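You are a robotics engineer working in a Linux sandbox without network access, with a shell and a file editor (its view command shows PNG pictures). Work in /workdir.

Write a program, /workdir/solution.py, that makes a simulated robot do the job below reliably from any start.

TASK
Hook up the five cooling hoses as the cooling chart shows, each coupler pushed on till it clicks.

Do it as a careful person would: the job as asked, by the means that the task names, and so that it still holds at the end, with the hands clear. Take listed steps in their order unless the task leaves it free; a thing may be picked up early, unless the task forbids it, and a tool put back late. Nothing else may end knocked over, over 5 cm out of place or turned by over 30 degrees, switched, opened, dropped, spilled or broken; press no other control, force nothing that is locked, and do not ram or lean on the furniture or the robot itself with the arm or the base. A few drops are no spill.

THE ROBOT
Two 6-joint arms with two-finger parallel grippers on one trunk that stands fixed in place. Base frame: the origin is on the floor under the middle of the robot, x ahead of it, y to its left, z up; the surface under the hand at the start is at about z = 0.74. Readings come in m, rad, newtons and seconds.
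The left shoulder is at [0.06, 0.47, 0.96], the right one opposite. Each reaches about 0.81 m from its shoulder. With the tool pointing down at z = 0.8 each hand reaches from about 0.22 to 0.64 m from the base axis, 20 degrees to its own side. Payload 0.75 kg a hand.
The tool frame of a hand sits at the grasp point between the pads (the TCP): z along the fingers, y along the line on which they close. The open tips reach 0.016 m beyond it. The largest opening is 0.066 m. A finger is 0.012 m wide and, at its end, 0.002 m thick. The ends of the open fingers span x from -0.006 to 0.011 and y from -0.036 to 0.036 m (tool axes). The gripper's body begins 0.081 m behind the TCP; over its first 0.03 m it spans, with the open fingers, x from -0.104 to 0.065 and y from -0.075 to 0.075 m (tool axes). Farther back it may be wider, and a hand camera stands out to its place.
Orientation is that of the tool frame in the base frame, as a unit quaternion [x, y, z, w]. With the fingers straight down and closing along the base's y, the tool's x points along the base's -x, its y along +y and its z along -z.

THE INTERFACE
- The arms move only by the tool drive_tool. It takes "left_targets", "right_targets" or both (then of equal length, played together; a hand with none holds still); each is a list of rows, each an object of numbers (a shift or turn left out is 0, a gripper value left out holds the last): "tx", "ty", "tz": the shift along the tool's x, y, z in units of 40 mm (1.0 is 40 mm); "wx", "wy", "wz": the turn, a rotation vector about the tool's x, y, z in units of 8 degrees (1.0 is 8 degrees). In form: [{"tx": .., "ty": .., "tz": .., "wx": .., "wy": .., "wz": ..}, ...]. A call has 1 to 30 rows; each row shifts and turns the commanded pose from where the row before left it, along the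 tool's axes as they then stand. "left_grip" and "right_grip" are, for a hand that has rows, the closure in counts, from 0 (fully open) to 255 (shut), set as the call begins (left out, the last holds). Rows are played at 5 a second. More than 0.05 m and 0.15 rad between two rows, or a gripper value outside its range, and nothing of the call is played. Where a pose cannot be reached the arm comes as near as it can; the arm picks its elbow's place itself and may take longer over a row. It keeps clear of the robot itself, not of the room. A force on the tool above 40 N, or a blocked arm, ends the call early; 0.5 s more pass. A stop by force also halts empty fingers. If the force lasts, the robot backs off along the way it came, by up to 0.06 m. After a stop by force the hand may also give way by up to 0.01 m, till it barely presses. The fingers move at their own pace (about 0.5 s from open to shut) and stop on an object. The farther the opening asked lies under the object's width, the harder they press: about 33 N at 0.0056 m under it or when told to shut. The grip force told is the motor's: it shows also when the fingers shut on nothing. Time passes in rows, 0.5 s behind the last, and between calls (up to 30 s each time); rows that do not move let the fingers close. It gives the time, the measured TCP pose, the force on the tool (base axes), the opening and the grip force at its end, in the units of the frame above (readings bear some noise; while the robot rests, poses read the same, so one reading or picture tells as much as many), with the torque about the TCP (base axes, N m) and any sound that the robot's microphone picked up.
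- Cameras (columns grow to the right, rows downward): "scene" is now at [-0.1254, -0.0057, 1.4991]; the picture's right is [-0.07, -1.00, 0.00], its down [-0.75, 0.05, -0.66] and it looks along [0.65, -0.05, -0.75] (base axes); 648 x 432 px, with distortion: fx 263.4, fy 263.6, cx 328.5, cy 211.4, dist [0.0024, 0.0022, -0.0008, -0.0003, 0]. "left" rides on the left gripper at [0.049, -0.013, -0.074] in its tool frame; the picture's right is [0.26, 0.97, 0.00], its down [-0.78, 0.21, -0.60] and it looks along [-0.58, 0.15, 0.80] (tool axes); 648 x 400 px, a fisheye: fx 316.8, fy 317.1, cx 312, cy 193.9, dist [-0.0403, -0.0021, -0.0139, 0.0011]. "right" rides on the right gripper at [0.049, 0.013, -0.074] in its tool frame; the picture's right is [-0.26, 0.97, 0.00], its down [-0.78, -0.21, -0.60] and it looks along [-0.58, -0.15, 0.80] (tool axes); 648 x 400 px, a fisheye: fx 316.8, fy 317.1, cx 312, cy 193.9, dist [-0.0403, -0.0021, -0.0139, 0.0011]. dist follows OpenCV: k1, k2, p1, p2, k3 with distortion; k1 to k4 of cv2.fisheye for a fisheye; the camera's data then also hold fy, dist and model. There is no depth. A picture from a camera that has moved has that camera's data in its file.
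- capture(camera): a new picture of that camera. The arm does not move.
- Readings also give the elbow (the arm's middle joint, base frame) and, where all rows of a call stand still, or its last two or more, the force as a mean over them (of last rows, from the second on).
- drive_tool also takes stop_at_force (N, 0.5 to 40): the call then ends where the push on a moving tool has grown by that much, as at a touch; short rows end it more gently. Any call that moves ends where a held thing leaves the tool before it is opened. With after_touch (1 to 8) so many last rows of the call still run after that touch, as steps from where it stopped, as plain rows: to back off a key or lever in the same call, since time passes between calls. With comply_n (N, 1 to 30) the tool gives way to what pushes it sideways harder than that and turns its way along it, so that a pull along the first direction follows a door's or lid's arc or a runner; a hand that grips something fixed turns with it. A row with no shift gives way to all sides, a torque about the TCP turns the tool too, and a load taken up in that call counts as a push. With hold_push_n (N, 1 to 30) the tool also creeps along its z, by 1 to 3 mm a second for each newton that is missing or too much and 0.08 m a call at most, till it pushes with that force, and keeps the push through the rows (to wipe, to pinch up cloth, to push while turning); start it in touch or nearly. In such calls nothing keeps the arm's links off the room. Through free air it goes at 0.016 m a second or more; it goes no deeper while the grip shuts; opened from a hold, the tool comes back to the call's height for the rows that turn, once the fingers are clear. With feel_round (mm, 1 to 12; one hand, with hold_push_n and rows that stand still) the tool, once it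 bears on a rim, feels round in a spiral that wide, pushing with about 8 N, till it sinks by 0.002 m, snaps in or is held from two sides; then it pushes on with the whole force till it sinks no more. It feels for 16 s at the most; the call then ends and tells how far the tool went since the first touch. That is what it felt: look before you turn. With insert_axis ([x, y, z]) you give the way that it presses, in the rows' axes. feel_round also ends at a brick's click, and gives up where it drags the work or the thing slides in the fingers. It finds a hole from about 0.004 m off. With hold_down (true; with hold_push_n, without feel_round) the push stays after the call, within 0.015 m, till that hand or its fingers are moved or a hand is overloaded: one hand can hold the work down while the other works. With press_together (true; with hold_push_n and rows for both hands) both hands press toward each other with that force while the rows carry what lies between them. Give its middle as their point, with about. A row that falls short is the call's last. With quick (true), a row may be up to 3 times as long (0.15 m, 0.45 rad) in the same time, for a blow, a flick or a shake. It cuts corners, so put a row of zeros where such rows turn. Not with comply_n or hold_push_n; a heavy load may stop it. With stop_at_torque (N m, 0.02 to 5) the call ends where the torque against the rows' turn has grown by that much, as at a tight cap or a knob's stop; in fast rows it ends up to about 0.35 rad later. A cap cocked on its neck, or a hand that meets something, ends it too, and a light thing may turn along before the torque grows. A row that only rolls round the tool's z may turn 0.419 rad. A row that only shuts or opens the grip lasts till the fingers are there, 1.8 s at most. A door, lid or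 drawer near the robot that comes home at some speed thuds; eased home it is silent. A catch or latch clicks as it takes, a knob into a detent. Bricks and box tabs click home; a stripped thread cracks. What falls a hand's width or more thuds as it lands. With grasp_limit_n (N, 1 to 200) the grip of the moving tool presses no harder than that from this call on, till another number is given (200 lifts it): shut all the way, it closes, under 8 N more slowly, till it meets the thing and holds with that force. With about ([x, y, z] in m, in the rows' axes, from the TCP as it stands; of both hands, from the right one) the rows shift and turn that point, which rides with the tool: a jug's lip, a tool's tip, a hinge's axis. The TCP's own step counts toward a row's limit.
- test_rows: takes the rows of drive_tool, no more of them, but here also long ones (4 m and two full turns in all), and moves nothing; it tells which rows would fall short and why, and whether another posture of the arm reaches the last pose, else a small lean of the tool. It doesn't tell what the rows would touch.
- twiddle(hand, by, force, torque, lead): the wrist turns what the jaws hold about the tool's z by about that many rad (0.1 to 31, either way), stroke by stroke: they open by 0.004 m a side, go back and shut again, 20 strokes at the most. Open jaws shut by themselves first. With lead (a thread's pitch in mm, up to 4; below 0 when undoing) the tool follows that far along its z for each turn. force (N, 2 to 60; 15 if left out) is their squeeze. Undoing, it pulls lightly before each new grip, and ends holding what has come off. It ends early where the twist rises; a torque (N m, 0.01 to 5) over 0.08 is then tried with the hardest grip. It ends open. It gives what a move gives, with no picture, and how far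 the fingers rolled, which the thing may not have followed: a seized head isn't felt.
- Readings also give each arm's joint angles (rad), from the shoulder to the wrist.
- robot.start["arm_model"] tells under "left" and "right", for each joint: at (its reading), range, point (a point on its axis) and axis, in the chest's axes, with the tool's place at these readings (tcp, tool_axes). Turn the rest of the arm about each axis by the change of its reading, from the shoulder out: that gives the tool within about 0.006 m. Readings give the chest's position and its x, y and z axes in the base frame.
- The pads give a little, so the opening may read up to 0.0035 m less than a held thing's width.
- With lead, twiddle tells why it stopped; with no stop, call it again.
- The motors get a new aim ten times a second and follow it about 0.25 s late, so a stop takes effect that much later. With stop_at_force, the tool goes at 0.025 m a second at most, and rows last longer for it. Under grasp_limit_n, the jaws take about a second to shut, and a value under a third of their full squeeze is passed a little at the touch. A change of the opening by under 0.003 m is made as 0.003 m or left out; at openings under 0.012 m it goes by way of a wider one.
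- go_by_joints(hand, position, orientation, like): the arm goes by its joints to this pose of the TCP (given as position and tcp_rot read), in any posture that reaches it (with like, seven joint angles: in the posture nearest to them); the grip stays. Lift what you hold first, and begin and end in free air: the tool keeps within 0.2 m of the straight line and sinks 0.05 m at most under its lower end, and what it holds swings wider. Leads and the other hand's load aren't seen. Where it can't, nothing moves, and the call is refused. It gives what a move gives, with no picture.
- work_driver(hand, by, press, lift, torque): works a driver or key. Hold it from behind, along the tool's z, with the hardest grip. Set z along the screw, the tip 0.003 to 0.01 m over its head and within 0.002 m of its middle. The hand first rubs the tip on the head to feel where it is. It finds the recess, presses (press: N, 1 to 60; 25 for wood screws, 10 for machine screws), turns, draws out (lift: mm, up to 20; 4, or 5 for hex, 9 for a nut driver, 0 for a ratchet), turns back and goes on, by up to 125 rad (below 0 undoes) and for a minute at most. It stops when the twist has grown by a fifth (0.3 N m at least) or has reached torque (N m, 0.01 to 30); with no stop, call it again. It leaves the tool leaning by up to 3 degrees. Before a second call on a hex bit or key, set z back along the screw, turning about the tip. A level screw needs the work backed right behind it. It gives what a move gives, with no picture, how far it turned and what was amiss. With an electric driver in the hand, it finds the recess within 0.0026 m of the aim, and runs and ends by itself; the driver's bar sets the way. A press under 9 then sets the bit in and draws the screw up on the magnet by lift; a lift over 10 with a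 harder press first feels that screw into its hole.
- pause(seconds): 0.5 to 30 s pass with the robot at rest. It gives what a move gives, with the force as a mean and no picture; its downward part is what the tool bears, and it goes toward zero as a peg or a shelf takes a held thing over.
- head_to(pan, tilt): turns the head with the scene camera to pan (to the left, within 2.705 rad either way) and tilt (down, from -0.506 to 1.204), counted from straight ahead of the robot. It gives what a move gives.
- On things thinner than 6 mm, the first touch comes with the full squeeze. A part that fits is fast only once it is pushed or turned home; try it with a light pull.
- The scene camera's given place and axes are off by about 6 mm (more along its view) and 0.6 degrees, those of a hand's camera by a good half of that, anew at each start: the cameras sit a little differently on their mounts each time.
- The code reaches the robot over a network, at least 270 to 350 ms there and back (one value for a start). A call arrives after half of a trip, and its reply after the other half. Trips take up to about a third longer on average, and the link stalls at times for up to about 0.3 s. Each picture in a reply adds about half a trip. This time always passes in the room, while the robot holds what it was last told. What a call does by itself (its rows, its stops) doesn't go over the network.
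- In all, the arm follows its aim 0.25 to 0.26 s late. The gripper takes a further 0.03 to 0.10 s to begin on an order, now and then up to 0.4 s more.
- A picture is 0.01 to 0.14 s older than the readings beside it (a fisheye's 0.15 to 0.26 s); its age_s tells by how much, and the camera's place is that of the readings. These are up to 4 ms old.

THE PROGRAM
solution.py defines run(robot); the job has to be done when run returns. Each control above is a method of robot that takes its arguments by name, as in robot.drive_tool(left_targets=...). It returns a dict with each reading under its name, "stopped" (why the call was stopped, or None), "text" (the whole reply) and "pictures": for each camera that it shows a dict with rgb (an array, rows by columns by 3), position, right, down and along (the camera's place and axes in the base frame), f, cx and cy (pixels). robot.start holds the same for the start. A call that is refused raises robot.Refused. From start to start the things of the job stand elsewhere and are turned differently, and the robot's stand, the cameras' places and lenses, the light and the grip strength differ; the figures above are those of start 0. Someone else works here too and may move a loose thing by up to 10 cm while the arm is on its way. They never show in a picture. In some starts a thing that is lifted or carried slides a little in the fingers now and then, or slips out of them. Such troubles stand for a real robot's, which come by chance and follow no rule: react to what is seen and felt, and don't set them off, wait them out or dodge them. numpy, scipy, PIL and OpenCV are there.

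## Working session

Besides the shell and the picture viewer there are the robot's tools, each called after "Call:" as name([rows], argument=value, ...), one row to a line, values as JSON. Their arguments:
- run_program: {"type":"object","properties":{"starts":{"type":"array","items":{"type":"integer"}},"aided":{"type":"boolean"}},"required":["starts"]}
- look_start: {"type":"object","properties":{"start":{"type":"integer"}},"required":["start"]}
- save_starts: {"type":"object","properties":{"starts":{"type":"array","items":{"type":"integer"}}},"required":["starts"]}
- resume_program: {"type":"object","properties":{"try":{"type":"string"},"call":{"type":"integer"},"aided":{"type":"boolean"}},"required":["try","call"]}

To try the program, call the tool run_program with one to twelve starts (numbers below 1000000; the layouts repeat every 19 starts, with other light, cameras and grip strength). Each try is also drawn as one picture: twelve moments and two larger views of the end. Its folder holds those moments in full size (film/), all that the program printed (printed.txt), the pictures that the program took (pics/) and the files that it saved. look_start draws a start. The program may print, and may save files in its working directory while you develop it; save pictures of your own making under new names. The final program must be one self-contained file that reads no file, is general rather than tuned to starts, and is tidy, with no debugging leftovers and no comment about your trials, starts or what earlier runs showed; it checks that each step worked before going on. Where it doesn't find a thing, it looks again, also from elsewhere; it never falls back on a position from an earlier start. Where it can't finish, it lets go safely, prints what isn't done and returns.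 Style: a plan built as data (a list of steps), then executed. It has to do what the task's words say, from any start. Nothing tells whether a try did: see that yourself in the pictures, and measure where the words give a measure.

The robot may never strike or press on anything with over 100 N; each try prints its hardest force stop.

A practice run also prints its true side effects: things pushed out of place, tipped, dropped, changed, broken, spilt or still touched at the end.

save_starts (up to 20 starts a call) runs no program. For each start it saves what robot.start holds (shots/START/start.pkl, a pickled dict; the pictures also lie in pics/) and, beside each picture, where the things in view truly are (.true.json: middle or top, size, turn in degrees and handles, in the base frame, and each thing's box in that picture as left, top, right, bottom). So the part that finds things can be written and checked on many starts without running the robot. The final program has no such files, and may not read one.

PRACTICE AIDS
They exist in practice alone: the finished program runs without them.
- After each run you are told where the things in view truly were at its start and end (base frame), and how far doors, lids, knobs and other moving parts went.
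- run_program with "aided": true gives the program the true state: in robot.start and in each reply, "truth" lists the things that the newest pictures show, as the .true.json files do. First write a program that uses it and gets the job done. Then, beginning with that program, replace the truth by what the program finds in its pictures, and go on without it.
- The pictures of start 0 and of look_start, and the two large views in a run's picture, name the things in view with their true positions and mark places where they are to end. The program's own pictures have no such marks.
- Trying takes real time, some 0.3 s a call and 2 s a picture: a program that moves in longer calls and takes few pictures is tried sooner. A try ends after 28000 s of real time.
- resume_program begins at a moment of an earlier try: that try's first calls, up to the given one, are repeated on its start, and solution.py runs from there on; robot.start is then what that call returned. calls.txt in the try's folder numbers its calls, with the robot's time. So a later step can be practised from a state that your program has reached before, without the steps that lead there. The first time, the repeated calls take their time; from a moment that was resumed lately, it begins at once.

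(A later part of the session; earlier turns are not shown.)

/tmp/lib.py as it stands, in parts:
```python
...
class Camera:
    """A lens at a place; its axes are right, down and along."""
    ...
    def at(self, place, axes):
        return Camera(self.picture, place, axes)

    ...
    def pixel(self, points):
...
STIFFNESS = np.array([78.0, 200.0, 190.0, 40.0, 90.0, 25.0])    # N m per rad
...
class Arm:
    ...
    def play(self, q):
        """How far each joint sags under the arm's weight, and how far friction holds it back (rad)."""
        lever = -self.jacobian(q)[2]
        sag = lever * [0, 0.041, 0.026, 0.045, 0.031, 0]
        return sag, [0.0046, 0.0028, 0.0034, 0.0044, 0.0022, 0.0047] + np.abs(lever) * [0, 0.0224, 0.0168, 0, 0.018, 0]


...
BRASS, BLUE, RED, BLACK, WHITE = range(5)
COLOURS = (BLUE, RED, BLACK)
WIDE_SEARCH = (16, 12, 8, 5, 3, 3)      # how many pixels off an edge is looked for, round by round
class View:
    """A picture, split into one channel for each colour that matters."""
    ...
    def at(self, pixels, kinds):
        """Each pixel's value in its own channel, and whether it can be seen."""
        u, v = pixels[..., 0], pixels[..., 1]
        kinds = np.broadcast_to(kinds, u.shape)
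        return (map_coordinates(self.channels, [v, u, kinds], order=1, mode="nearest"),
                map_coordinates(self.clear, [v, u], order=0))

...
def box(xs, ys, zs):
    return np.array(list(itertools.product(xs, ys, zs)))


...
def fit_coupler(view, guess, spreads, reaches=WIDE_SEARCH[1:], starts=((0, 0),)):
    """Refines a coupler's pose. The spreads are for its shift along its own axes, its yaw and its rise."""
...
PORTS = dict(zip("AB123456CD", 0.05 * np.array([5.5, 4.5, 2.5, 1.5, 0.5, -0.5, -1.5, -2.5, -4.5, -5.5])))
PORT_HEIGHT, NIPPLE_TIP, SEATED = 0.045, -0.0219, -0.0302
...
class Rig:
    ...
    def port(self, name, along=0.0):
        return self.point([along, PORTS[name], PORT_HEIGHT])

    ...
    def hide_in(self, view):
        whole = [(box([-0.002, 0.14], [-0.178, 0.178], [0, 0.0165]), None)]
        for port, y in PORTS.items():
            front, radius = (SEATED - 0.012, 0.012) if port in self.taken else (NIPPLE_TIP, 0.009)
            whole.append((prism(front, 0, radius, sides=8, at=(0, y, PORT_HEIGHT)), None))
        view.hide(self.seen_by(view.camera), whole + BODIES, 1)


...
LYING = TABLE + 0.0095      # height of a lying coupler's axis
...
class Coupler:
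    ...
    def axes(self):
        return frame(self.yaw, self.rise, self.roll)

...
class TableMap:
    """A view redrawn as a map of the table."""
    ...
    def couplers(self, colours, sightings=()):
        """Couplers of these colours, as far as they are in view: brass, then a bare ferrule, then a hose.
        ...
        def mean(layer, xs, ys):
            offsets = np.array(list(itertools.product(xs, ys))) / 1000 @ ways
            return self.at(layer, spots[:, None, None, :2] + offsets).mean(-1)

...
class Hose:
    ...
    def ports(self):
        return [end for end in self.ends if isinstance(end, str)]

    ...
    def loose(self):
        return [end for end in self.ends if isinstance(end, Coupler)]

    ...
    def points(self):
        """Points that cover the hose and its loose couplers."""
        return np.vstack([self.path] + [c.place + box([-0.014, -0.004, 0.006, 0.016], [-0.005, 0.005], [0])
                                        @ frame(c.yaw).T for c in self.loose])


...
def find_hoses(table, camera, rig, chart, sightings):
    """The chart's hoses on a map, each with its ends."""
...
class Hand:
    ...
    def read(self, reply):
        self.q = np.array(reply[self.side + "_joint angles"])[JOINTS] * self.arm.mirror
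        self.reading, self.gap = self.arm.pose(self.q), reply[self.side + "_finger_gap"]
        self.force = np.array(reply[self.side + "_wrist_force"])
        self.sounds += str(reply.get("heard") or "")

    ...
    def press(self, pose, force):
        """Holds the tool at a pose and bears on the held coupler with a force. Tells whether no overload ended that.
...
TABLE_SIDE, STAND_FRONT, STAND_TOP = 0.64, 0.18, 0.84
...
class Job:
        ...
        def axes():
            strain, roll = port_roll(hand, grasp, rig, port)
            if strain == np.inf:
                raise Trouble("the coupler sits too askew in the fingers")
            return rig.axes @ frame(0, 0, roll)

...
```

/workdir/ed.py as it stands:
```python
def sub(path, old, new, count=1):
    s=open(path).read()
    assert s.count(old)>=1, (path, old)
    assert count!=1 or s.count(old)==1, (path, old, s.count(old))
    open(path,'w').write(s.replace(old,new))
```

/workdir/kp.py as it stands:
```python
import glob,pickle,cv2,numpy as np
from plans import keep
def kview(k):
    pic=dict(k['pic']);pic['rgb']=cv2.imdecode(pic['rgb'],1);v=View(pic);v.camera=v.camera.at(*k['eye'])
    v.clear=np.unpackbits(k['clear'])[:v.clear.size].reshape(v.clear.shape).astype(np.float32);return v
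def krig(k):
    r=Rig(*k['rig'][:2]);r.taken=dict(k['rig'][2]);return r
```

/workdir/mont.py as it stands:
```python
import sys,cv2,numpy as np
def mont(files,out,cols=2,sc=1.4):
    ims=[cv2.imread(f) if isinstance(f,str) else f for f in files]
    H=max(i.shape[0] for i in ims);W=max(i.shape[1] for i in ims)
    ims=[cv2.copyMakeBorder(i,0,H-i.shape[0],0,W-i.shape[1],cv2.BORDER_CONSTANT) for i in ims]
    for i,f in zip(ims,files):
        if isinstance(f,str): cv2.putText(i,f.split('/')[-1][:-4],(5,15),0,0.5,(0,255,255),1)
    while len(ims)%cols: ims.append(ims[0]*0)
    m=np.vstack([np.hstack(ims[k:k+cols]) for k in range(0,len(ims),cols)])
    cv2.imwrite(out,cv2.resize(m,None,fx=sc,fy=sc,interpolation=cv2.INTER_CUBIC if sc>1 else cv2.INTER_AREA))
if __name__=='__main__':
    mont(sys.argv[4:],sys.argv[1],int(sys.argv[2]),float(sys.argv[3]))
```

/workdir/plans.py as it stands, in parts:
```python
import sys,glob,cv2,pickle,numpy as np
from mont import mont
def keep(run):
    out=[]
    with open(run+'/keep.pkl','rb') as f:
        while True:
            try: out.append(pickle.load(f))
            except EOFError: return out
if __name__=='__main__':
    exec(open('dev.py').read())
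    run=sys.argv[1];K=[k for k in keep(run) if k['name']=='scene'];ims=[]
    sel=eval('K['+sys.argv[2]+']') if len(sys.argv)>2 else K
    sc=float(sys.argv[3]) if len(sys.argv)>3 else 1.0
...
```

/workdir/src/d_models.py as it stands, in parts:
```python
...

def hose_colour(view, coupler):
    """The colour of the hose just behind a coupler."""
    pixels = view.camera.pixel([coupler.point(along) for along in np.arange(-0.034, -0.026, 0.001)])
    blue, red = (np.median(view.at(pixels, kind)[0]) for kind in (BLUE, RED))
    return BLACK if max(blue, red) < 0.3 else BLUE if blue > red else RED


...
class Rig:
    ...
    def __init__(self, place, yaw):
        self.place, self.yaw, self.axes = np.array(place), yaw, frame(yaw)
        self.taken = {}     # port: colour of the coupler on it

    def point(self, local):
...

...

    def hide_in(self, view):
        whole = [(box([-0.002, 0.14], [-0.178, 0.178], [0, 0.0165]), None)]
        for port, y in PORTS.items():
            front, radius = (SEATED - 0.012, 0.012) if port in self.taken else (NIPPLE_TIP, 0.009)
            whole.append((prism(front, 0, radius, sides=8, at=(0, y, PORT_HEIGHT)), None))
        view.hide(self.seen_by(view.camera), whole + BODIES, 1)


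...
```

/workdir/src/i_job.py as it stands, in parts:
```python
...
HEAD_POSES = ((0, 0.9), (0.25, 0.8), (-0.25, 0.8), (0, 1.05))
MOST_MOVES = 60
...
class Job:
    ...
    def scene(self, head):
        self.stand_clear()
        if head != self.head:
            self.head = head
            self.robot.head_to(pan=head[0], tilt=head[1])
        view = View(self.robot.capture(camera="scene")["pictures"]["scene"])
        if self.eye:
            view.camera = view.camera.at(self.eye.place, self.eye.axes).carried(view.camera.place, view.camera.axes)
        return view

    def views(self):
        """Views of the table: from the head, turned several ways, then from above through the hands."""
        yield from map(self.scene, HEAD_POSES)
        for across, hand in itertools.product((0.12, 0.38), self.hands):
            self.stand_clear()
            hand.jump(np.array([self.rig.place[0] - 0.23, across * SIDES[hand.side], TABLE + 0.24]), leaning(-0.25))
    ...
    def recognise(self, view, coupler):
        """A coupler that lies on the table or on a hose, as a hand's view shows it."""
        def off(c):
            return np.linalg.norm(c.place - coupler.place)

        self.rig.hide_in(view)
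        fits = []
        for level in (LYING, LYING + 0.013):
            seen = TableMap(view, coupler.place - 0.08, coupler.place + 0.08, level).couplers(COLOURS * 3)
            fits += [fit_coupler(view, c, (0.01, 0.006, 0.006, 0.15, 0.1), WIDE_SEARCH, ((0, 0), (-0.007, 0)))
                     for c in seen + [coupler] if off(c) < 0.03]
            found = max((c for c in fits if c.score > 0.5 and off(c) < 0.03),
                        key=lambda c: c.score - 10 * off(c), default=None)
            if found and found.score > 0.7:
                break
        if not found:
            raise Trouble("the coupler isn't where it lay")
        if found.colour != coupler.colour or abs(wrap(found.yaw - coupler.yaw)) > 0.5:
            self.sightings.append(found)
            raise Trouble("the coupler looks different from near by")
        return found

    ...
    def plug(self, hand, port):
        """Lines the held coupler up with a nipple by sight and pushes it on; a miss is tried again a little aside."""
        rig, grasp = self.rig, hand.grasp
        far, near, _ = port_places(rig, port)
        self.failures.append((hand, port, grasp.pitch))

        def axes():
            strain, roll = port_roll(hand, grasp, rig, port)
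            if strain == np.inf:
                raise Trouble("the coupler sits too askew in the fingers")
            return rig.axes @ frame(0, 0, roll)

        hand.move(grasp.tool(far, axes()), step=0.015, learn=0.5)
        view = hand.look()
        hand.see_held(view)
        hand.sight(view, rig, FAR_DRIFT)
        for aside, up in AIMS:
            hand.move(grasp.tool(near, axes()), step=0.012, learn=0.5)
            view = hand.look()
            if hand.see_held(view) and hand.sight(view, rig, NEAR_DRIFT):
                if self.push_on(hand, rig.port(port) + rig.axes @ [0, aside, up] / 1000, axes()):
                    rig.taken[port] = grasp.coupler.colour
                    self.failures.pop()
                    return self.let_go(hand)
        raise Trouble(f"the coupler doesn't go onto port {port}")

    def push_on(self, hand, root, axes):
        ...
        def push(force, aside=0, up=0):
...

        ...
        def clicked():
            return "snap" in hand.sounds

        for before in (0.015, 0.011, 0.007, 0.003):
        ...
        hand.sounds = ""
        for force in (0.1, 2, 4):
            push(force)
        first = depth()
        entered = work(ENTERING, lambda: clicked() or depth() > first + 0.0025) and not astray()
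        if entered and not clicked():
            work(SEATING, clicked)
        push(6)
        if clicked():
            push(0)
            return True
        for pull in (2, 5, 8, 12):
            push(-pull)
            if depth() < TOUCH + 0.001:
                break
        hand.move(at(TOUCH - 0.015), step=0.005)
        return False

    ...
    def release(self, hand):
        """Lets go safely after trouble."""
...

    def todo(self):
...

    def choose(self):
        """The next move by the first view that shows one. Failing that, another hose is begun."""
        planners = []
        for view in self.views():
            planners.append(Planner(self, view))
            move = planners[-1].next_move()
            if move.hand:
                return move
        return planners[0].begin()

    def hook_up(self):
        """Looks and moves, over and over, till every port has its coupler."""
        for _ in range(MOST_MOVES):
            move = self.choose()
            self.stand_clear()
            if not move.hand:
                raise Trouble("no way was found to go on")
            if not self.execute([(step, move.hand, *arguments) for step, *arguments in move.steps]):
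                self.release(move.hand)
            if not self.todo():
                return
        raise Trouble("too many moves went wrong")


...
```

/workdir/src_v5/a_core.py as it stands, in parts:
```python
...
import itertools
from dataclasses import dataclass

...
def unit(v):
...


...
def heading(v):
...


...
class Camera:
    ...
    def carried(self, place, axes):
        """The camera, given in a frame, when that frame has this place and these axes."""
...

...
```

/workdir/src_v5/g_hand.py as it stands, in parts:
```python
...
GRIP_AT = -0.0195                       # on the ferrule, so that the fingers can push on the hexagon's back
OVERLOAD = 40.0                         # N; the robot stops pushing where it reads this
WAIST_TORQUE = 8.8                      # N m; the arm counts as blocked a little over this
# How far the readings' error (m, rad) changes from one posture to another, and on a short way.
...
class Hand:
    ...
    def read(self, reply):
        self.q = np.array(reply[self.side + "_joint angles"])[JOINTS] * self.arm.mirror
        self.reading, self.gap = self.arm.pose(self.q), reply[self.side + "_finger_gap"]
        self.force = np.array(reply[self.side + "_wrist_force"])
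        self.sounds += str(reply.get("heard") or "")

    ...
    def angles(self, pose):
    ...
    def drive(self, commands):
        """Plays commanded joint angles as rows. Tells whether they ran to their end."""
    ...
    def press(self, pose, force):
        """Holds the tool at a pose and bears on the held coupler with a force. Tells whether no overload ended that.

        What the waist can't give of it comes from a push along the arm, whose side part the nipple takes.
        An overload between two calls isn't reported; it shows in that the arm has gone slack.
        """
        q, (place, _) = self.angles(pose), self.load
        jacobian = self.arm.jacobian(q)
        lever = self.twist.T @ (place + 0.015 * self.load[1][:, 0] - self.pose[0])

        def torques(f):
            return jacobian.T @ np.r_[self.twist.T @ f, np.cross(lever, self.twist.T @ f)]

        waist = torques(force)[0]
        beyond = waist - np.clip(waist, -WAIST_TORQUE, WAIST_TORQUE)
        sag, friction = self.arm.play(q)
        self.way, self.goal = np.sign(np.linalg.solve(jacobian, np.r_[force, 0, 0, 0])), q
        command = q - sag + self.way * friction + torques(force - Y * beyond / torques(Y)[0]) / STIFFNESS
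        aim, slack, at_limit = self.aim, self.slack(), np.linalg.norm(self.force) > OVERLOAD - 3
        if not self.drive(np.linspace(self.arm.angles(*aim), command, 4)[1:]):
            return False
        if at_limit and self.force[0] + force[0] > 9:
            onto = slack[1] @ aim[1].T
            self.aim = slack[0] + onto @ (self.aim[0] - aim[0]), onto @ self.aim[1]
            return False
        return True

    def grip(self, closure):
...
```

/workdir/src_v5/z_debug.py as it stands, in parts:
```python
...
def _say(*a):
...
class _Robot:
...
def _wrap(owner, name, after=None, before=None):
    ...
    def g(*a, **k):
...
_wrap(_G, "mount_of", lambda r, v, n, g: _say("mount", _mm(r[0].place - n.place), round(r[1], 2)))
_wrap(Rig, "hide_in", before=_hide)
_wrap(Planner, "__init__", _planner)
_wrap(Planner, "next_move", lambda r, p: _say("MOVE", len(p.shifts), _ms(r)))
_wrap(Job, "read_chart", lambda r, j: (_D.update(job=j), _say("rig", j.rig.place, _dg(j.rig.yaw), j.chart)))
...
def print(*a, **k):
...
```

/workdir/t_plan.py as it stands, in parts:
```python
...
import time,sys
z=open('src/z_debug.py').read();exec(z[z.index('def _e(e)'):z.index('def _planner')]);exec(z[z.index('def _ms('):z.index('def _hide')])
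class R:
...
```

```bash
cd /workdir && cat > t_ports.py <<'E'
exec(open('dev.py').read());exec(open('kp.py').read().split('keep\n')[1])
from plans import keep
import sys
out=[]
for d in sorted(sum([glob.glob(a) for a in sys.argv[1:]],[])):
    for k in keep(d):
        if k['name']!='scene' or not k['truth']: continue
        rig=krig(k);v=kview(k)
        if not out: print(k['truth'][:3])
        out.append((d,k['n'],rig,v,k['truth']))
        break
    break
E
python3 t_ports.py 'runs/031*'; ls runs | cut -d_ -f1 | uniq -c | tail -14; nproc; free -g | head -2
```

```text
[{'name': 'blue hose', 'centre': [0.263, 0.192, 0.749], 'corners': [[0.198, 0.223, 0.745], [0.201, 0.153, 0.752], [0.36, 0.152, 0.752], [0.355, 0.246, 0.75]], 'top_z': 0.754}, {'name': 'blue hose coupler', 'centre': [0.375, 0.247, 0.75], 'size': [0.022, 0.019, 0.044], 'yaw': -87.0, 'tilt': 90, 'foot_top_z': [0.74, 0.759]}, {'name': 'blue hose coupler', 'centre': [0.38, 0.154, 0.751], 'size': [0.022, 0.019, 0.044], 'yaw': -84.0, 'tilt': 86, 'foot_top_z': [0.738, 0.764]}]
      1 018
      1 019
      3 020
      2 021
      6 022
     12 023
      1 024
      2 025
      2 026
     12 027
     12 028
      1 029
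     12 030
      1 031
2
               total        used        free      shared  buff/cache   available
Mem:               3           0           3           0           0           3
```

```bash
cd /workdir && cat > t_ports.py <<'E'
exec(open('dev.py').read());exec(open('kp.py').read().split('keep\n')[1])
from plans import keep
import sys
def feats(rig,v,port):
    out=[]
    for al in (-0.028,-0.032,-0.036,-0.04):
        pts=rig.port(port,al)+box([-0.002,0.002],[-0.005,0,0.005],[0])@rig.axes.T
        out.append(v.at(v.camera.pixel(pts),BRASS)[0].mean())
    return out
R=[]
for d in sorted(sum([glob.glob(a) for a in sys.argv[1:]],[])):
    try: K=keep(d)
    except Exception: continue
    for k in K:
        if k['name']!='scene' or not k.get('truth'): continue
        rig=krig(k);v=kview(k)
        cs=np.array([t['centre'] for t in k['truth'] if 'coupler' in t['name']])
        up=cs[np.abs(cs[:,2]-.785)<.004]
        for p in PORTS:
            on=len(up) and np.linalg.norm((up-rig.port(p,SEATED))[:,:2],axis=1).min()<.022
            R.append((d,k['n'],p,bool(on),p in rig.taken,feats(rig,v,p)))
pickle.dump(R,open('/tmp/ports.pkl','wb'))
F=np.array([r[5] for r in R]);on=np.array([r[3] for r in R])
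print(len(R),on.sum(),[r[:5] for r in R if r[3]!=r[4]][:30])
for j in range(F.shape[1]): print(j,'on',np.percentile(F[on,j],[0,.1,1,50]).round(2),'off',np.percentile(F[~on,j],[50,99,99.9,100]).round(2))
E
time python3 t_ports.py 'runs/02[3-9]*' 'runs/031*'
```

```text
7540 2583 [('runs/023_start2', 40, 'A', False, True), ('runs/023_start2', 50, 'A', False, True), ('runs/023_start2', 57, 'A', False, True), ('runs/023_start2', 60, 'A', False, True), ('runs/023_start2', 63, 'A', False, True), ('runs/023_start2', 71, 'A', False, True), ('runs/023_start2', 76, 'A', False, True), ('runs/023_start2', 76, 'B', False, True), ('runs/023_start2', 81, 'A', False, True), ('runs/023_start2', 81, 'B', False, True), ('runs/023_start2', 89, 'A', False, True), ('runs/023_start2', 89, 'B', False, True), ('runs/031_start101', 50, '3', False, True), ('runs/031_start101', 51, '3', False, True), ('runs/031_start101', 52, '3', False, True), ('runs/031_start101', 53, '3', False, True), ('runs/031_start101', 59, '3', False, True), ('runs/031_start101', 62, '3', False, True), ('runs/031_start101', 67, '3', False, True), ('runs/031_start101', 72, '3', False, True), ('runs/031_start101', 73, '3', False, True), ('runs/031_start101', 74, '3', False, True), ('runs/031_start101', 75, '3', False, True)]
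0 on [0.22 0.23 0.24 0.48] off [0.03 0.25 0.5  0.52]
1 on [0.17 0.17 0.18 0.36] off [0.   0.12 0.45 0.47]
2 on [0.06 0.08 0.08 0.22] off [0.   0.05 0.3  0.33]
3 on [0.01 0.02 0.02 0.11] off [0.   0.03 0.15 0.17]
real	1m5.520s
user	0m58.452s
sys	0m2.284s
```

```bash
cd /workdir && cat > t_101.py <<'E'
exec(open('dev.py').read());exec(open('kp.py').read().split('keep\n')[1])
from plans import keep
import json,types
K=keep('runs/031_start101')
def load(n):
    pic=json.load(open(f'runs/030_start101/pics/{n}.json'));pic['rgb']=cv2.imread(f'runs/030_start101/pics/{n}.png')[...,::-1].copy();return pic
ks=[k for k in K if k['name']=='scene' and k['n']==14][0];rig=krig(ks)
v=View(load('102_scene'));v.camera=v.camera.at(*ks['eye'])
chart=[(BLUE,'A','3'),(BLUE,'B','1'),(BLACK,'2','5'),(RED,'6','C'),(RED,'4','D')]
rig.hide_in(v);T=TableMap(v,(0.14,rig.place[1]-TABLE_SIDE),rig.place[:2]+[.1,TABLE_SIDE])
H=find_hoses(T,v.camera,rig,chart,[])
for h in H: print(h.colour,[e if not isinstance(e,Coupler) else (e.place.round(3),round(np.degrees(e.yaw)),round(e.score,2)) for e in h.ends],round(float(h.doubt),2))
guess=[h for h in H if h.ports==['6']][0].loose[0]
kc=[k for k in K if k['name']=='coupler' and k['n']==15][0]
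nom=Camera(kc['pic']);true=nom.at(*kc['eye'])
def hview(n):
    v=View(load(n));v.clear=kview(kc).clear
    dR=true.axes@nom.axes.T
    v.camera=v.camera.at(v.camera.place+true.place-nom.place,dR@v.camera.axes);return v
if __name__=='__main__':
  ims=[]
  for n in ('104_right','113_right','122_right','131_right','140_right','149_right'):
    v=hview(n);rig.hide_in(v);print(n)
    for level in (LYING,LYING+.013):
        seen=TableMap(v,guess.place-.08,guess.place+.08,level).couplers(COLOURS*3)
        for c in seen+[guess]:
            if np.linalg.norm(c.place-guess.place)>.04: continue
            f=fit_coupler(v,c,(0.01,0.006,0.006,0.15,0.1),WIDE_SEARCH,((0,0),(-0.007,0)))
            print('  ',c.colour,c.place.round(3),round(np.degrees(c.yaw)),round(c.score,2),'->',f.place.round(3),round(np.degrees(f.yaw)),round(np.degrees(f.rise)),round(f.score,2),'off',np.linalg.norm(f.place-guess.place).round(3))
E
python3 t_101.py
```

```text
1 [(array([0.388, 0.352, 0.75 ]), -15, np.float64(0.78)), (array([0.432, 0.446, 0.75 ]), -22, np.float64(0.76))] 0.0
1 [(array([0.386, 0.256, 0.75 ]), 7, np.float64(0.72)), (array([0.392, 0.164, 0.75 ]), 7, np.float64(0.68))] 0.0
2 ['6', (array([ 0.464, -0.296,  0.75 ]), 22, np.float64(0.76))] 0.0
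2 [(array([0.494, 0.21 , 0.75 ]), -15, np.float64(0.77)), (array([0.47 , 0.106, 0.75 ]), -7, np.float64(0.75))] 0.0
3 [(array([ 0.498, -0.398,  0.75 ]), 15, np.float64(0.81)), (array([ 0.446, -0.324,  0.75 ]), -15, np.float64(0.44))] 0.0
104_right
   2 [ 0.456 -0.326  0.75 ] -38 0.88 -> [ 0.452 -0.324  0.749] -37 -6 0.77 off 0.03
   2 [ 0.472 -0.296  0.75 ] 15 0.68 -> [ 0.469 -0.299  0.749] 17 -3 0.49 off 0.006
   2 [ 0.464 -0.296  0.75 ] 22 0.76 -> [ 0.468 -0.299  0.749] 17 0 0.48 off 0.005
   2 [ 0.444 -0.324  0.762] -38 0.82 -> [ 0.448 -0.324  0.753] -35 -9 0.78 off 0.032
   2 [ 0.46  -0.3    0.762] 15 0.78 -> [ 0.465 -0.299  0.752] 17 -4 0.4 off 0.005
   2 [ 0.464 -0.296  0.75 ] 22 0.76 -> [ 0.468 -0.299  0.749] 17 0 0.48 off 0.005
113_right
   2 [ 0.458 -0.326  0.75 ] -38 0.91 -> [ 0.451 -0.324  0.751] -37 -7 0.76 off 0.031
   2 [ 0.474 -0.296  0.75 ] 15 0.68 -> [ 0.469 -0.299  0.749] 17 -1 0.48 off 0.006
   2 [ 0.464 -0.296  0.75 ] 22 0.76 -> [ 0.469 -0.299  0.749] 17 -2 0.46 off 0.006
   2 [ 0.444 -0.324  0.762] -38 0.85 -> [ 0.449 -0.324  0.753] -35 -9 0.79 off 0.032
   2 [ 0.46  -0.3    0.762] 15 0.79 -> [ 0.464 -0.3    0.754] 16 -3 0.45 off 0.006
   2 [ 0.464 -0.296  0.75 ] 22 0.76 -> [ 0.469 -0.299  0.749] 17 -2 0.46 off 0.006
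122_right
   2 [ 0.454 -0.326  0.75 ] -38 0.76 -> [ 0.451 -0.323  0.749] -36 -7 0.76 off 0.03
   2 [ 0.472 -0.296  0.75 ] 15 0.71 -> [ 0.467 -0.299  0.749] 17 -1 0.47 off 0.004
   2 [ 0.464 -0.296  0.75 ] 22 0.76 -> [ 0.468 -0.299  0.749] 17 -1 0.49 off 0.004
   2 [ 0.46  -0.3    0.762] 15 0.78 -> [ 0.465 -0.299  0.752] 17 -4 0.48 off 0.004
   2 [ 0.442 -0.324  0.762] -38 0.72 -> [ 0.447 -0.323  0.753] -35 -10 0.79 off 0.032
   2 [ 0.464 -0.296  0.75 ] 22 0.76 -> [ 0.468 -0.299  0.749] 17 -1 0.49 off 0.004
131_right
   2 [ 0.454 -0.328  0.75 ] -45 0.85 -> [ 0.45  -0.324  0.751] -36 -8 0.74 off 0.031
   2 [ 0.472 -0.296  0.75 ] 15 0.68 -> [ 0.469 -0.299  0.748] 17 -2 0.46 off 0.006
   2 [ 0.464 -0.314  0.75 ] -15 0.34 -> [ 0.456 -0.318  0.749] -24 -2 0.2 off 0.024
   2 [ 0.464 -0.296  0.75 ] 22 0.76 -> [ 0.468 -0.299  0.75 ] 17 -3 0.49 off 0.005
   2 [ 0.444 -0.328  0.762] -38 0.78 -> [ 0.448 -0.324  0.753] -35 -9 0.81 off 0.032
   2 [ 0.46  -0.3    0.762] 15 0.77 -> [ 0.466 -0.299  0.752] 17 -4 0.46 off 0.005
   2 [ 0.464 -0.296  0.75 ] 22 0.76 -> [ 0.468 -0.299  0.75 ] 17 -3 0.49 off 0.005
140_right
   2 [ 0.458 -0.326  0.75 ] -38 0.91 -> [ 0.451 -0.324  0.75 ] -36 -8 0.82 off 0.031
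   2 [ 0.474 -0.296  0.75 ] 15 0.71 -> [ 0.469 -0.299  0.749] 17 -1 0.48 off 0.006
   3 [ 0.436 -0.324  0.75 ] -7 0.35 -> [ 0.434 -0.322  0.751] -8 2 0.17 off 0.04
   2 [ 0.464 -0.296  0.75 ] 22 0.76 -> [ 0.468 -0.299  0.749] 17 0 0.49 off 0.005
   2 [ 0.444 -0.326  0.762] -38 0.86 -> [ 0.448 -0.324  0.753] -35 -10 0.81 off 0.032
   2 [ 0.46  -0.3    0.762] 15 0.79 -> [ 0.466 -0.299  0.752] 17 -3 0.46 off 0.004
   2 [ 0.464 -0.296  0.75 ] 22 0.76 -> [ 0.468 -0.299  0.749] 17 0 0.49 off 0.005
149_right
   2 [ 0.454 -0.324  0.75 ] -30 0.74 -> [ 0.449 -0.323  0.751] -36 -7 0.75 off 0.031
   2 [ 0.47  -0.296  0.75 ] 15 0.72 -> [ 0.468 -0.298  0.748] 18 0 0.53 off 0.005
   2 [ 0.464 -0.296  0.75 ] 22 0.76 -> [ 0.468 -0.298  0.748] 18 0 0.48 off 0.005
   2 [ 0.46  -0.298  0.762] 15 0.78 -> [ 0.466 -0.298  0.751] 17 -5 0.51 off 0.003
   2 [ 0.444 -0.322  0.762] -38 0.7 -> [ 0.447 -0.323  0.755] -37 -7 0.76 off 0.033
   2 [ 0.464 -0.296  0.75 ] 22 0.76 -> [ 0.468 -0.298  0.748] 18 0 0.48 off 0.005
```

```bash
cd /workdir && cat > t_lev.py <<'E'
import glob,re,numpy as np,sys,collections
S=collections.defaultdict(list);C=collections.Counter()
for f in sorted(sum([glob.glob(a) for a in sys.argv[1:]],[])):
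    snap=False
    for l in open(f):
        if 'HEARD snap' in l: snap=True
        m=re.search(r'press( OVER)? (-?\d+) (\[.*?\]) (\[.*?\]) (\[.*?\]) \S+ (\[.*?\])',l)
        if m:
            S[int(m[2])].append(np.linalg.norm(eval(m[5])))
            if snap: C[(int(m[2]),m[6].replace('-0.','0.').replace(' ','')!='[0.0.]',bool(m[1]))]+=1;snap=False
for k in sorted(S): print(k,len(S[k]),np.percentile(S[k],[50,99,100]).round(1))
print('click at (force, rocking, overload):',sorted(C.items()))
E
python3 t_lev.py 'runs/02[6-9]*/dbg.txt' 'runs/031*/dbg.txt'
cat > t_ring.py <<'E'
exec(open('dev.py').read());exec(open('kp.py').read().split('keep\n')[1])
from plans import keep
import sys
def ring(view,c):
    out=(view.camera.place-c.place)@c.axes;a=np.arctan2(out[2],out[1])+np.linspace(-.7,.7,7)
    pts=np.stack(np.broadcast_arrays(np.arange(.006,.0105,.001)[:,None],.0097*np.cos(a),.0097*np.sin(a)),-1)
    px=view.camera.pixel(c.place+pts@c.axes.T)
    return [np.median(view.at(px,k)[0],axis=1).max() for k in (BLUE,RED)]+[view.at(px,0)[1].mean()]
R=[]
for d in sorted(sum([glob.glob(a) for a in sys.argv[1:]],[])):
    seen=set()
    for k in keep(d):
        if k['name']!='coupler' or k['found']['score']<.55 or k['n'] in seen or k['found']['place'][2]<.5: continue
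        seen.add(k['n']);c=Coupler(**k['found']);R.append((d,k['n'],c.colour,*ring(kview(k),c)))
A=np.array([r[2:] for r in R])
for col in COLOURS:
    m=A[:,0]==col;print(col,m.sum(),'blue',np.percentile(A[m,1],[0,1,50,99,100]).round(2),'red',np.percentile(A[m,2],[0,1,50,99,100]).round(2),'clear',np.percentile(A[m,3],[0,1,10]).round(2))
print([(r[0][5:],r[1],r[2],np.round(r[3:],2).tolist()) for r in R if (BLACK if max(r[3:5])<.2 else BLUE if r[3]>r[4] else RED)!=r[2]][:20])
E
python3 t_ring.py 'runs/02[6-9]*' 'runs/031*'
```

```text
-5 260 [18.4 26.8 29.7]
-2 261 [17.9 28.9 31.9]
0 541 [ 9.4 17.3 20. ]
2 271 [11.6 19.4 21.7]
4 271 [15.8 22.9 23. ]
6 542 [20.3 29.6 35. ]
9 236 [20.  28.4 29.9]
10 8 [18.  26.2 26.7]
12 279 [25.8 32.3 33. ]
14 6 [23.  27.5 27.6]
15 272 [28.9 36.3 38.1]
17 2 [33.4 36.4 36.5]
18 270 [29.4 37.3 39.1]
19 3 [34.1 35.5 35.5]
20 178 [31.8 39.1 39.3]
22 18 [28.7 38.7 39. ]
23 1 [29.1 29.1 29.1]
click at (force, rocking, overload): [((17, True, False), 1), ((18, False, False), 97), ((19, True, False), 2), ((20, False, False), 152), ((20, False, True), 2), ((20, True, False), 1), ((22, False, False), 10), ((22, False, True), 4), ((23, True, False), 1)]Traceback (most recent call last):
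  File "/workdir/t_ring.py", line 12, in <module>
    for k in keep(d):
             ~~~~^^^
  File "/workdir/plans.py", line 5, in keep
    with open(run+'/keep.pkl','rb') as f:
         ~~~~^^^^^^^^^^^^^^^^^^^^^^
FileNotFoundError: [Errno 2] No such file or directory: 'runs/029_start59/keep.pkl'
```

```bash
cd /workdir && python3 t_ring.py 'runs/02[6-8]*' 'runs/031*'; grep -B3 -A2 -E "press 6 .*\[-3[0-9]\.[0-9], " runs/02[6-8]*/dbg.txt | cut -c1-170 | head -20
```

```text
1 270 blue [0.42 0.46 0.69 0.97 1.  ] red [0. 0. 0. 0. 0.] clear [0.43 0.71 1.  ]
2 313 blue [0. 0. 0. 0. 0.] red [0.24 0.33 0.6  0.91 0.98] clear [0.71 0.87 1.  ]
3 146 blue [0. 0. 0. 0. 0.] red [0. 0. 0. 0. 0.] clear [0.89 1.   1.  ]
[]
runs/026_start40/dbg.txt-[90 198s p16]     press 0 [-41.3, 0.2, 0.1] [0.1, 0.3, 0.1] [-7.2, -3.9, 1.6] 0.011 [-0.  0.]
runs/026_start40/dbg.txt-[91 200s p16]     press 2 [-37.5, 0.5, 1.0] [-0.1, 0.2, -0.1] [-9.2, -2.4, 0.9] 0.011 [-0.  0.]
runs/026_start40/dbg.txt-[92 201s p16]     press 4 [-35.8, -0.1, 0.1] [-0.1, 0.4, 0.5] [-12.6, -3.6, 0.2] 0.011 [-0.  0.]
runs/026_start40/dbg.txt:[93 203s p16]     press 6 [-34.1, -0.6, 0.5] [-0.1, 0.4, 0.3] [-11.8, -1.9, 2.1] 0.011 [-0.  0.]
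runs/026_start40/dbg.txt-[94 204s p16]     press 9 [-31.8, 0.3, 0.9] [-0.2, 0.3, 0.3] [-14.0, -2.7, 2.0] 0.011 [-0.  0.]
runs/026_start40/dbg.txt-[95 205s p16]     press 12 [-30.6, -0.2, 0.7] [-0.3, 0.3, 0.2] [-23.8, -5.5, 0.6] 0.011 [-0.  0.]
--
runs/026_start40/dbg.txt-[126 253s p21]     press 0 [-42.6, 0.5, 0.5] [0.0, 0.0, -0.2] [-8.1, -5.9, 2.2] 0.011 [-0.  0.]
runs/026_start40/dbg.txt-[127 255s p21]     press 2 [-39.3, -0.8, 0.8] [-0.1, 0.2, 0.1] [-9.2, -5.3, 0.9] 0.011 [-0.  0.]
runs/026_start40/dbg.txt-[128 256s p21]     press 4 [-36.8, 0.4, 1.0] [-0.0, 0.1, 0.1] [-10.6, -3.6, 0.1] 0.011 [-0.  0.]
runs/026_start40/dbg.txt:[129 258s p21]     press 6 [-35.5, 0.3, 0.7] [-0.3, 0.2, 0.3] [-14.1, -4.2, 2.2] 0.011 [-0.  0.]
runs/026_start40/dbg.txt-[130 259s p21]     press 9 [-33.2, 0.7, 0.7] [-0.4, 0.1, 0.5] [-16.1, -4.3, 1.1] 0.0108 [-0.  0.]
runs/026_start40/dbg.txt-[131 260s p21]     press 12 [-32.0, 0.5, 0.9] [-0.5, 0.2, 0.7] [-23.4, -9.1, 0.0] 0.0108 [-0.  0.]
--
runs/026_start40/dbg.txt-[168 331s p26]     press 0 [-39.7, 0.4, 0.8] [-0.1, -0.0, -0.1] [-11.1, -9.2, 2.2] 0.011 [-0.  0.]
runs/026_start40/dbg.txt-[169 332s p26]     press 2 [-38.7, 0.7, -0.2] [-0.2, 0.1, 0.3] [-12.5, -11.0, 3.3] 0.0108 [-0.  0.]
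runs/026_start40/dbg.txt-[170 334s p26]     press 4 [-37.3, 0.6, -0.9] [-0.4, 0.4, 0.3] [-17.5, -12.6, 3.3] 0.011 [-0.  0.]
runs/026_start40/dbg.txt:[171 335s p26]     press 6 [-35.7, 0.9, -0.3] [-0.2, 0.3, 0.2] [-19.0, -12.7, 3.1] 0.011 [-0.  0.]
runs/026_start40/dbg.txt-[172 337s p26]     press 9 [-33.6, 0.6, -0.6] [-0.2, 0.1, 0.4] [-16.8, -8.6, 1.2] 0.011 [-0.  0.]
runs/026_start40/dbg.txt-[173 338s p26]     press 12 [-33.7, 0.8, -0.5] [-0.2, 0.1, 0.5] [-21.6, -8.6, 1.8] 0.011 [-0.  0.]
```

```bash
cd /workdir && cat > /tmp/e.py <<'E'
import sys;sys.path.insert(0,'/workdir')
from ed import sub
sub('src/a_core.py','from dataclasses import dataclass','from dataclasses import dataclass, replace')
sub('src/g_hand.py','OVERLOAD = 40.0                         # N; the robot stops pushing where it reads this\n',
 'LASTING = 9.0                           # N; the hardest push that is kept up from one call to the next\n')
sub('src/g_hand.py','''        An overload between two calls isn't reported; it shows in that the arm has gone slack.
''','''        A hard push is eased before the call ends, since an overload between two calls would go unreported.
''')
sub('src/g_hand.py','''        waist = torques(force)[0]
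        beyond = waist - np.clip(waist, -WAIST_TORQUE, WAIST_TORQUE)
        sag, friction = self.arm.play(q)
        self.way, self.goal = np.sign(np.linalg.solve(jacobian, np.r_[force, 0, 0, 0])), q
        command = q - sag + self.way * friction + torques(force - Y * beyond / torques(Y)[0]) / STIFFNESS
        aim, slack, at_limit = self.aim, self.slack(), np.linalg.norm(self.force) > OVERLOAD - 3
        if not self.drive(np.linspace(self.arm.angles(*aim), command, 4)[1:]):
            return False
        if at_limit and self.force[0] + force[0] > 9:
            onto = slack[1] @ aim[1].T
            self.aim = slack[0] + onto @ (self.aim[0] - aim[0]), onto @ self.aim[1]
            return False
        return True
''','''        def bearing(f):
            waist = torques(f)[0]
            beyond = waist - np.clip(waist, -WAIST_TORQUE, WAIST_TORQUE)
            return q - sag + self.way * friction + torques(f - Y * beyond / torques(Y)[0]) / STIFFNESS

        sag, friction = self.arm.play(q)
        self.way, self.goal = np.sign(np.linalg.solve(jacobian, np.r_[force, 0, 0, 0])), q
        commands = list(np.linspace(self.arm.angles(*self.aim), bearing(force), 4)[1:])
        if np.linalg.norm(force) > LASTING + 0.5:
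            commands += [bearing(force)] * 4 + list(np.linspace(bearing(force), bearing(LASTING * unit(force)), 4))
        return self.drive(commands)
''')
sub('src/g_hand.py','''        self.force = np.array(reply[self.side + "_wrist_force"])
''','')
sub('src/i_job.py','''            return "snap" in hand.sounds
''','''            return hand.sounds.rfind("snap") > hand.sounds.rfind("pop")
''')
sub('src/i_job.py','''        push(6)
        if clicked():
            push(0)
            return True
''','''        push(6)
        push(0)
        if clicked():
            return True
''')
sub('src/i_job.py','''                    rig.taken[port] = grasp.coupler.colour
''','''                    rig.clicked[port] = grasp.coupler.colour
''')
sub('src/d_models.py','''        self.taken = {}     # port: colour of the coupler on it
''','''        self.clicked = {}   # port: colour of the coupler that has clicked onto it
        self.taken = {}     # the same for those that were still there at the last look
''')
sub('src/d_models.py','''    def hide_in(self, view):
''','''    def recount(self, view):
        """Finds which of the couplers that have clicked show on their ports."""
        hexagon = box(SEATED + np.array([-0.004, 0, 0.004]), [-0.005, 0, 0.005], [0]) @ self.axes.T
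        self.taken = {port: colour for port, colour in self.clicked.items()
                      if view.at(view.camera.pixel(self.port(port) + hexagon), BRASS)[0].mean() > 0.1}

    def hide_in(self, view):
''')
sub('src/d_models.py','''def hose_colour(view, coupler):
    """The colour of the hose just behind a coupler."""
    pixels = view.camera.pixel([coupler.point(along) for along in np.arange(-0.034, -0.026, 0.001)])
    blue, red = (np.median(view.at(pixels, kind)[0]) for kind in (BLUE, RED))
    return BLACK if max(blue, red) < 0.3 else BLUE if blue > red else RED
''','''def colour_along(view, rows):
    """The hose colour that shows best along one of these rows of points."""
    blue, red = (np.median(view.at(view.camera.pixel(rows), kind)[0], axis=1).max() for kind in (BLUE, RED))
    return BLACK if max(blue, red) < 0.2 else BLUE if blue > red else RED


def hose_colour(view, coupler):
    """The colour of the hose just behind a coupler."""
    return colour_along(view, [[coupler.point(along) for along in np.arange(-0.034, -0.026, 0.001)]])


def ring_colour(view, coupler):
    """The colour of a coupler's ring."""
    facing = heading(((view.camera.place - coupler.place) @ coupler.axes)[1:]) + np.linspace(-0.7, 0.7, 7)
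    arc = 0.0097 * np.c_[np.cos(facing), np.sin(facing)] @ coupler.axes[:, 1:].T
    return colour_along(view, [coupler.point(along) + arc for along in np.arange(0.006, 0.0105, 0.001)])
''')
sub('src/i_job.py','''        self.rig.hide_in(view)
        fits = []
        for level in (LYING, LYING + 0.013):
            seen = TableMap(view, coupler.place - 0.08, coupler.place + 0.08, level).couplers(COLOURS * 3)
            fits += [fit_coupler(view, c, (0.01, 0.006, 0.006, 0.15, 0.1), WIDE_SEARCH, ((0, 0), (-0.007, 0)))
                     for c in seen + [coupler] if off(c) < 0.03]
''','''        def fitted(c):
            return fit_coupler(view, c, (0.01, 0.006, 0.006, 0.15, 0.1), WIDE_SEARCH, ((0, 0), (-0.007, 0)))

        self.rig.hide_in(view)
        fits = []
        for level in (LYING, LYING + 0.013):
            seen = TableMap(view, coupler.place - 0.08, coupler.place + 0.08, level).couplers(COLOURS * 3)
            for c in [fitted(c) for c in seen + [coupler] if off(c) < 0.03]:
                colour = ring_colour(view, c)
                fits += [c] if colour == c.colour else [c, fitted(replace(c, colour=colour))]
''')
sub('src/i_job.py','''            view.camera = view.camera.at(self.eye.place, self.eye.axes).carried(view.camera.place, view.camera.axes)
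        return view

    def views(self):
        """Views of the table: from the head, turned several ways, then from above through the hands."""
        yield from map(self.scene, HEAD_POSES)
''','''            view.camera = view.camera.at(self.eye.place, self.eye.axes).carried(view.camera.place, view.camera.axes)
            self.rig.recount(view)
        return view

    def further_views(self):
        """Views of the table: from the head, turned other ways, then from above through the hands."""
        yield from map(self.scene, HEAD_POSES[1:])
''')
sub('src/i_job.py','''    def choose(self):
        """The next move by the first view that shows one. Failing that, another hose is begun."""
        planners = []
        for view in self.views():
''','''    def choose(self, views):
        """The next move by the first view that shows one. Failing that, another hose is begun."""
        planners = []
        for view in views:
''')
sub('src/i_job.py','''        """Looks and moves, over and over, till every port has its coupler."""
        for _ in range(MOST_MOVES):
            move = self.choose()
''','''        """Looks and moves, over and over, till every port shows its coupler."""
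        for _ in range(MOST_MOVES):
            view = self.scene(HEAD_POSES[0])
            if not self.todo():
                return
            move = self.choose(itertools.chain([view], self.further_views()))
''')
sub('src/i_job.py','''                self.release(move.hand)
            if not self.todo():
                return
''','''                self.release(move.hand)
''')
sub('src/z_debug.py','''_wrap(Rig, "hide_in", before=_hide)
''','''_wrap(Rig, "hide_in", before=_hide)
_wrap(Rig, "recount", lambda r, g, v: set(g.clicked) - set(g.taken) and _say("EMPTY", set(g.clicked) - set(g.taken)))
''')
E
python3 /tmp/e.py && ./build.sh && grep -n "rig.taken\|\.force\b" src/[a-y]_*.py | cut -c1-150
cat > t_101b.py <<'E'
__name__='x'
exec(open('t_101.py').read())
for n in ('104_right','113_right','122_right','131_right','140_right','149_right'):
    job=types.SimpleNamespace(rig=rig,sightings=[])
    try: print(n,Job.recognise(job,hview(n),guess))
    except Trouble as e: print(n,e,[(s.colour,s.place.round(3),round(s.score,2)) for s in job.sightings])
    for h in find_hoses(TableMap(v,(0.14,rig.place[1]-TABLE_SIDE),rig.place[:2]+[.1,TABLE_SIDE]),v.camera,rig,chart,job.sightings)[2:]: print('   ',h.colour,[e if not isinstance(e,Coupler) else (e.place.round(3),round(np.degrees(e.yaw)),round(e.score,2)) for e in h.ends],round(float(h.doubt),2))
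E
python3 t_101b.py | tail -24
```

```text
1816 solution.py
src/f_scene.py:145:        if a in rig.taken and b in rig.taken:
src/f_scene.py:150:            halves += [port for port in (a, b) if port in rig.taken]
src/f_scene.py:151:    loose = table.couplers([colour for colour, *ports in chart for port in ports if port not in rig.taken], sightings)
src/f_scene.py:153:        ends = [port for port in halves if rig.taken[port] == colour] + [c for c in loose if c.colour == colour]
src/h_moves.py:142:        seated = [self.rig.port(port, along) for port in self.rig.taken for along in (-0.05, -0.04, -0.03, -0.02)]
src/h_moves.py:182:        detour = DETOUR * (1 + self.shifts.count(len(self.rig.taken)))
src/h_moves.py:255:        entries, loose = [entry for entry in self.chart if not set(entry[1:]) & set(self.rig.taken)], []
src/h_moves.py:302:                   if port in self.rig.taken and other not in self.rig.taken}
src/i_job.py:163:        self.shifts.append(len(self.rig.taken))
src/i_job.py:281:        return [(a, b) for _, a, b in self.chart if a not in self.rig.taken or b not in self.rig.taken]
104_right the coupler looks different from near by [(3, array([ 0.469, -0.299,  0.748]), np.float64(0.75))]
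    2 ['6', (array([ 0.452, -0.326,  0.75 ]), -30, np.float64(0.71))] 0.0
    2 [(array([0.494, 0.21 , 0.75 ]), -15, np.float64(0.77)), (array([0.47 , 0.106, 0.75 ]), -7, np.float64(0.75))] 0.0
    3 [(array([ 0.469, -0.299,  0.748]), 17, 2.0), (array([ 0.498, -0.398,  0.75 ]), 15, np.float64(0.81))] 0.0
113_right the coupler looks different from near by [(3, array([ 0.469, -0.299,  0.748]), np.float64(0.71))]
    2 ['6', (array([ 0.452, -0.326,  0.75 ]), -30, np.float64(0.71))] 0.0
    2 [(array([0.494, 0.21 , 0.75 ]), -15, np.float64(0.77)), (array([0.47 , 0.106, 0.75 ]), -7, np.float64(0.75))] 0.0
    3 [(array([ 0.469, -0.299,  0.748]), 17, 2.0), (array([ 0.498, -0.398,  0.75 ]), 15, np.float64(0.81))] 0.0
122_right the coupler looks different from near by [(3, array([ 0.467, -0.299,  0.748]), np.float64(0.75))]
    2 ['6', (array([ 0.452, -0.326,  0.75 ]), -30, np.float64(0.71))] 0.0
    2 [(array([0.494, 0.21 , 0.75 ]), -15, np.float64(0.77)), (array([0.47 , 0.106, 0.75 ]), -7, np.float64(0.75))] 0.0
    3 [(array([ 0.467, -0.299,  0.748]), 17, 2.0), (array([ 0.498, -0.398,  0.75 ]), 15, np.float64(0.81))] 0.0
131_right the coupler looks different from near by [(3, array([ 0.467, -0.299,  0.749]), np.float64(0.68))]
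    2 ['6', (array([ 0.452, -0.326,  0.75 ]), -30, np.float64(0.71))] 0.0
    2 [(array([0.494, 0.21 , 0.75 ]), -15, np.float64(0.77)), (array([0.47 , 0.106, 0.75 ]), -7, np.float64(0.75))] 0.0
    3 [(array([ 0.467, -0.299,  0.749]), 17, 2.0), (array([ 0.498, -0.398,  0.75 ]), 15, np.float64(0.81))] 0.0
140_right the coupler looks different from near by [(3, array([ 0.468, -0.299,  0.749]), np.float64(0.73))]
    2 ['6', (array([ 0.452, -0.326,  0.75 ]), -30, np.float64(0.71))] 0.0
    2 [(array([0.494, 0.21 , 0.75 ]), -15, np.float64(0.77)), (array([0.47 , 0.106, 0.75 ]), -7, np.float64(0.75))] 0.0
    3 [(array([ 0.468, -0.299,  0.749]), 17, 2.0), (array([ 0.498, -0.398,  0.75 ]), 15, np.float64(0.81))] 0.0
149_right the coupler looks different from near by [(3, array([ 0.468, -0.298,  0.747]), np.float64(0.78))]
    2 ['6', (array([ 0.452, -0.326,  0.75 ]), -30, np.float64(0.71))] 0.0
    2 [(array([0.494, 0.21 , 0.75 ]), -15, np.float64(0.77)), (array([0.47 , 0.106, 0.75 ]), -7, np.float64(0.75))] 0.0
    3 [(array([ 0.468, -0.298,  0.747]), 17, 2.0), (array([ 0.498, -0.398,  0.75 ]), 15, np.float64(0.81))] 0.0
```

```bash
cd /workdir && cat > t_ports2.py <<'E'
exec(open('dev.py').read());exec(open('kp.py').read().split('keep\n')[1])
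from plans import keep
import sys
n=0
for d in sorted(sum([glob.glob(a) for a in sys.argv[1:]],[])):
    for k in keep(d):
        if k['name']!='scene': continue
        rig=krig(k);rig.clicked=dict(rig.taken);rig.recount(kview(k));n+=len(rig.clicked)
        if rig.taken!=rig.clicked: print(d[5:],k['n'],set(rig.clicked)-set(rig.taken),end='; ')
print(n)
E
python3 t_ports2.py 'runs/023*' 'runs/02[6-8]*' 'runs/031*'
```

```text
031_start101 50 {'3'}; 031_start101 51 {'3'}; 031_start101 52 {'3'}; 031_start101 53 {'3'}; 031_start101 59 {'3'}; 031_start101 62 {'3'}; 031_start101 67 {'3'}; 031_start101 72 {'3'}; 031_start101 73 {'3'}; 031_start101 74 {'3'}; 031_start101 75 {'3'}; 2606
```

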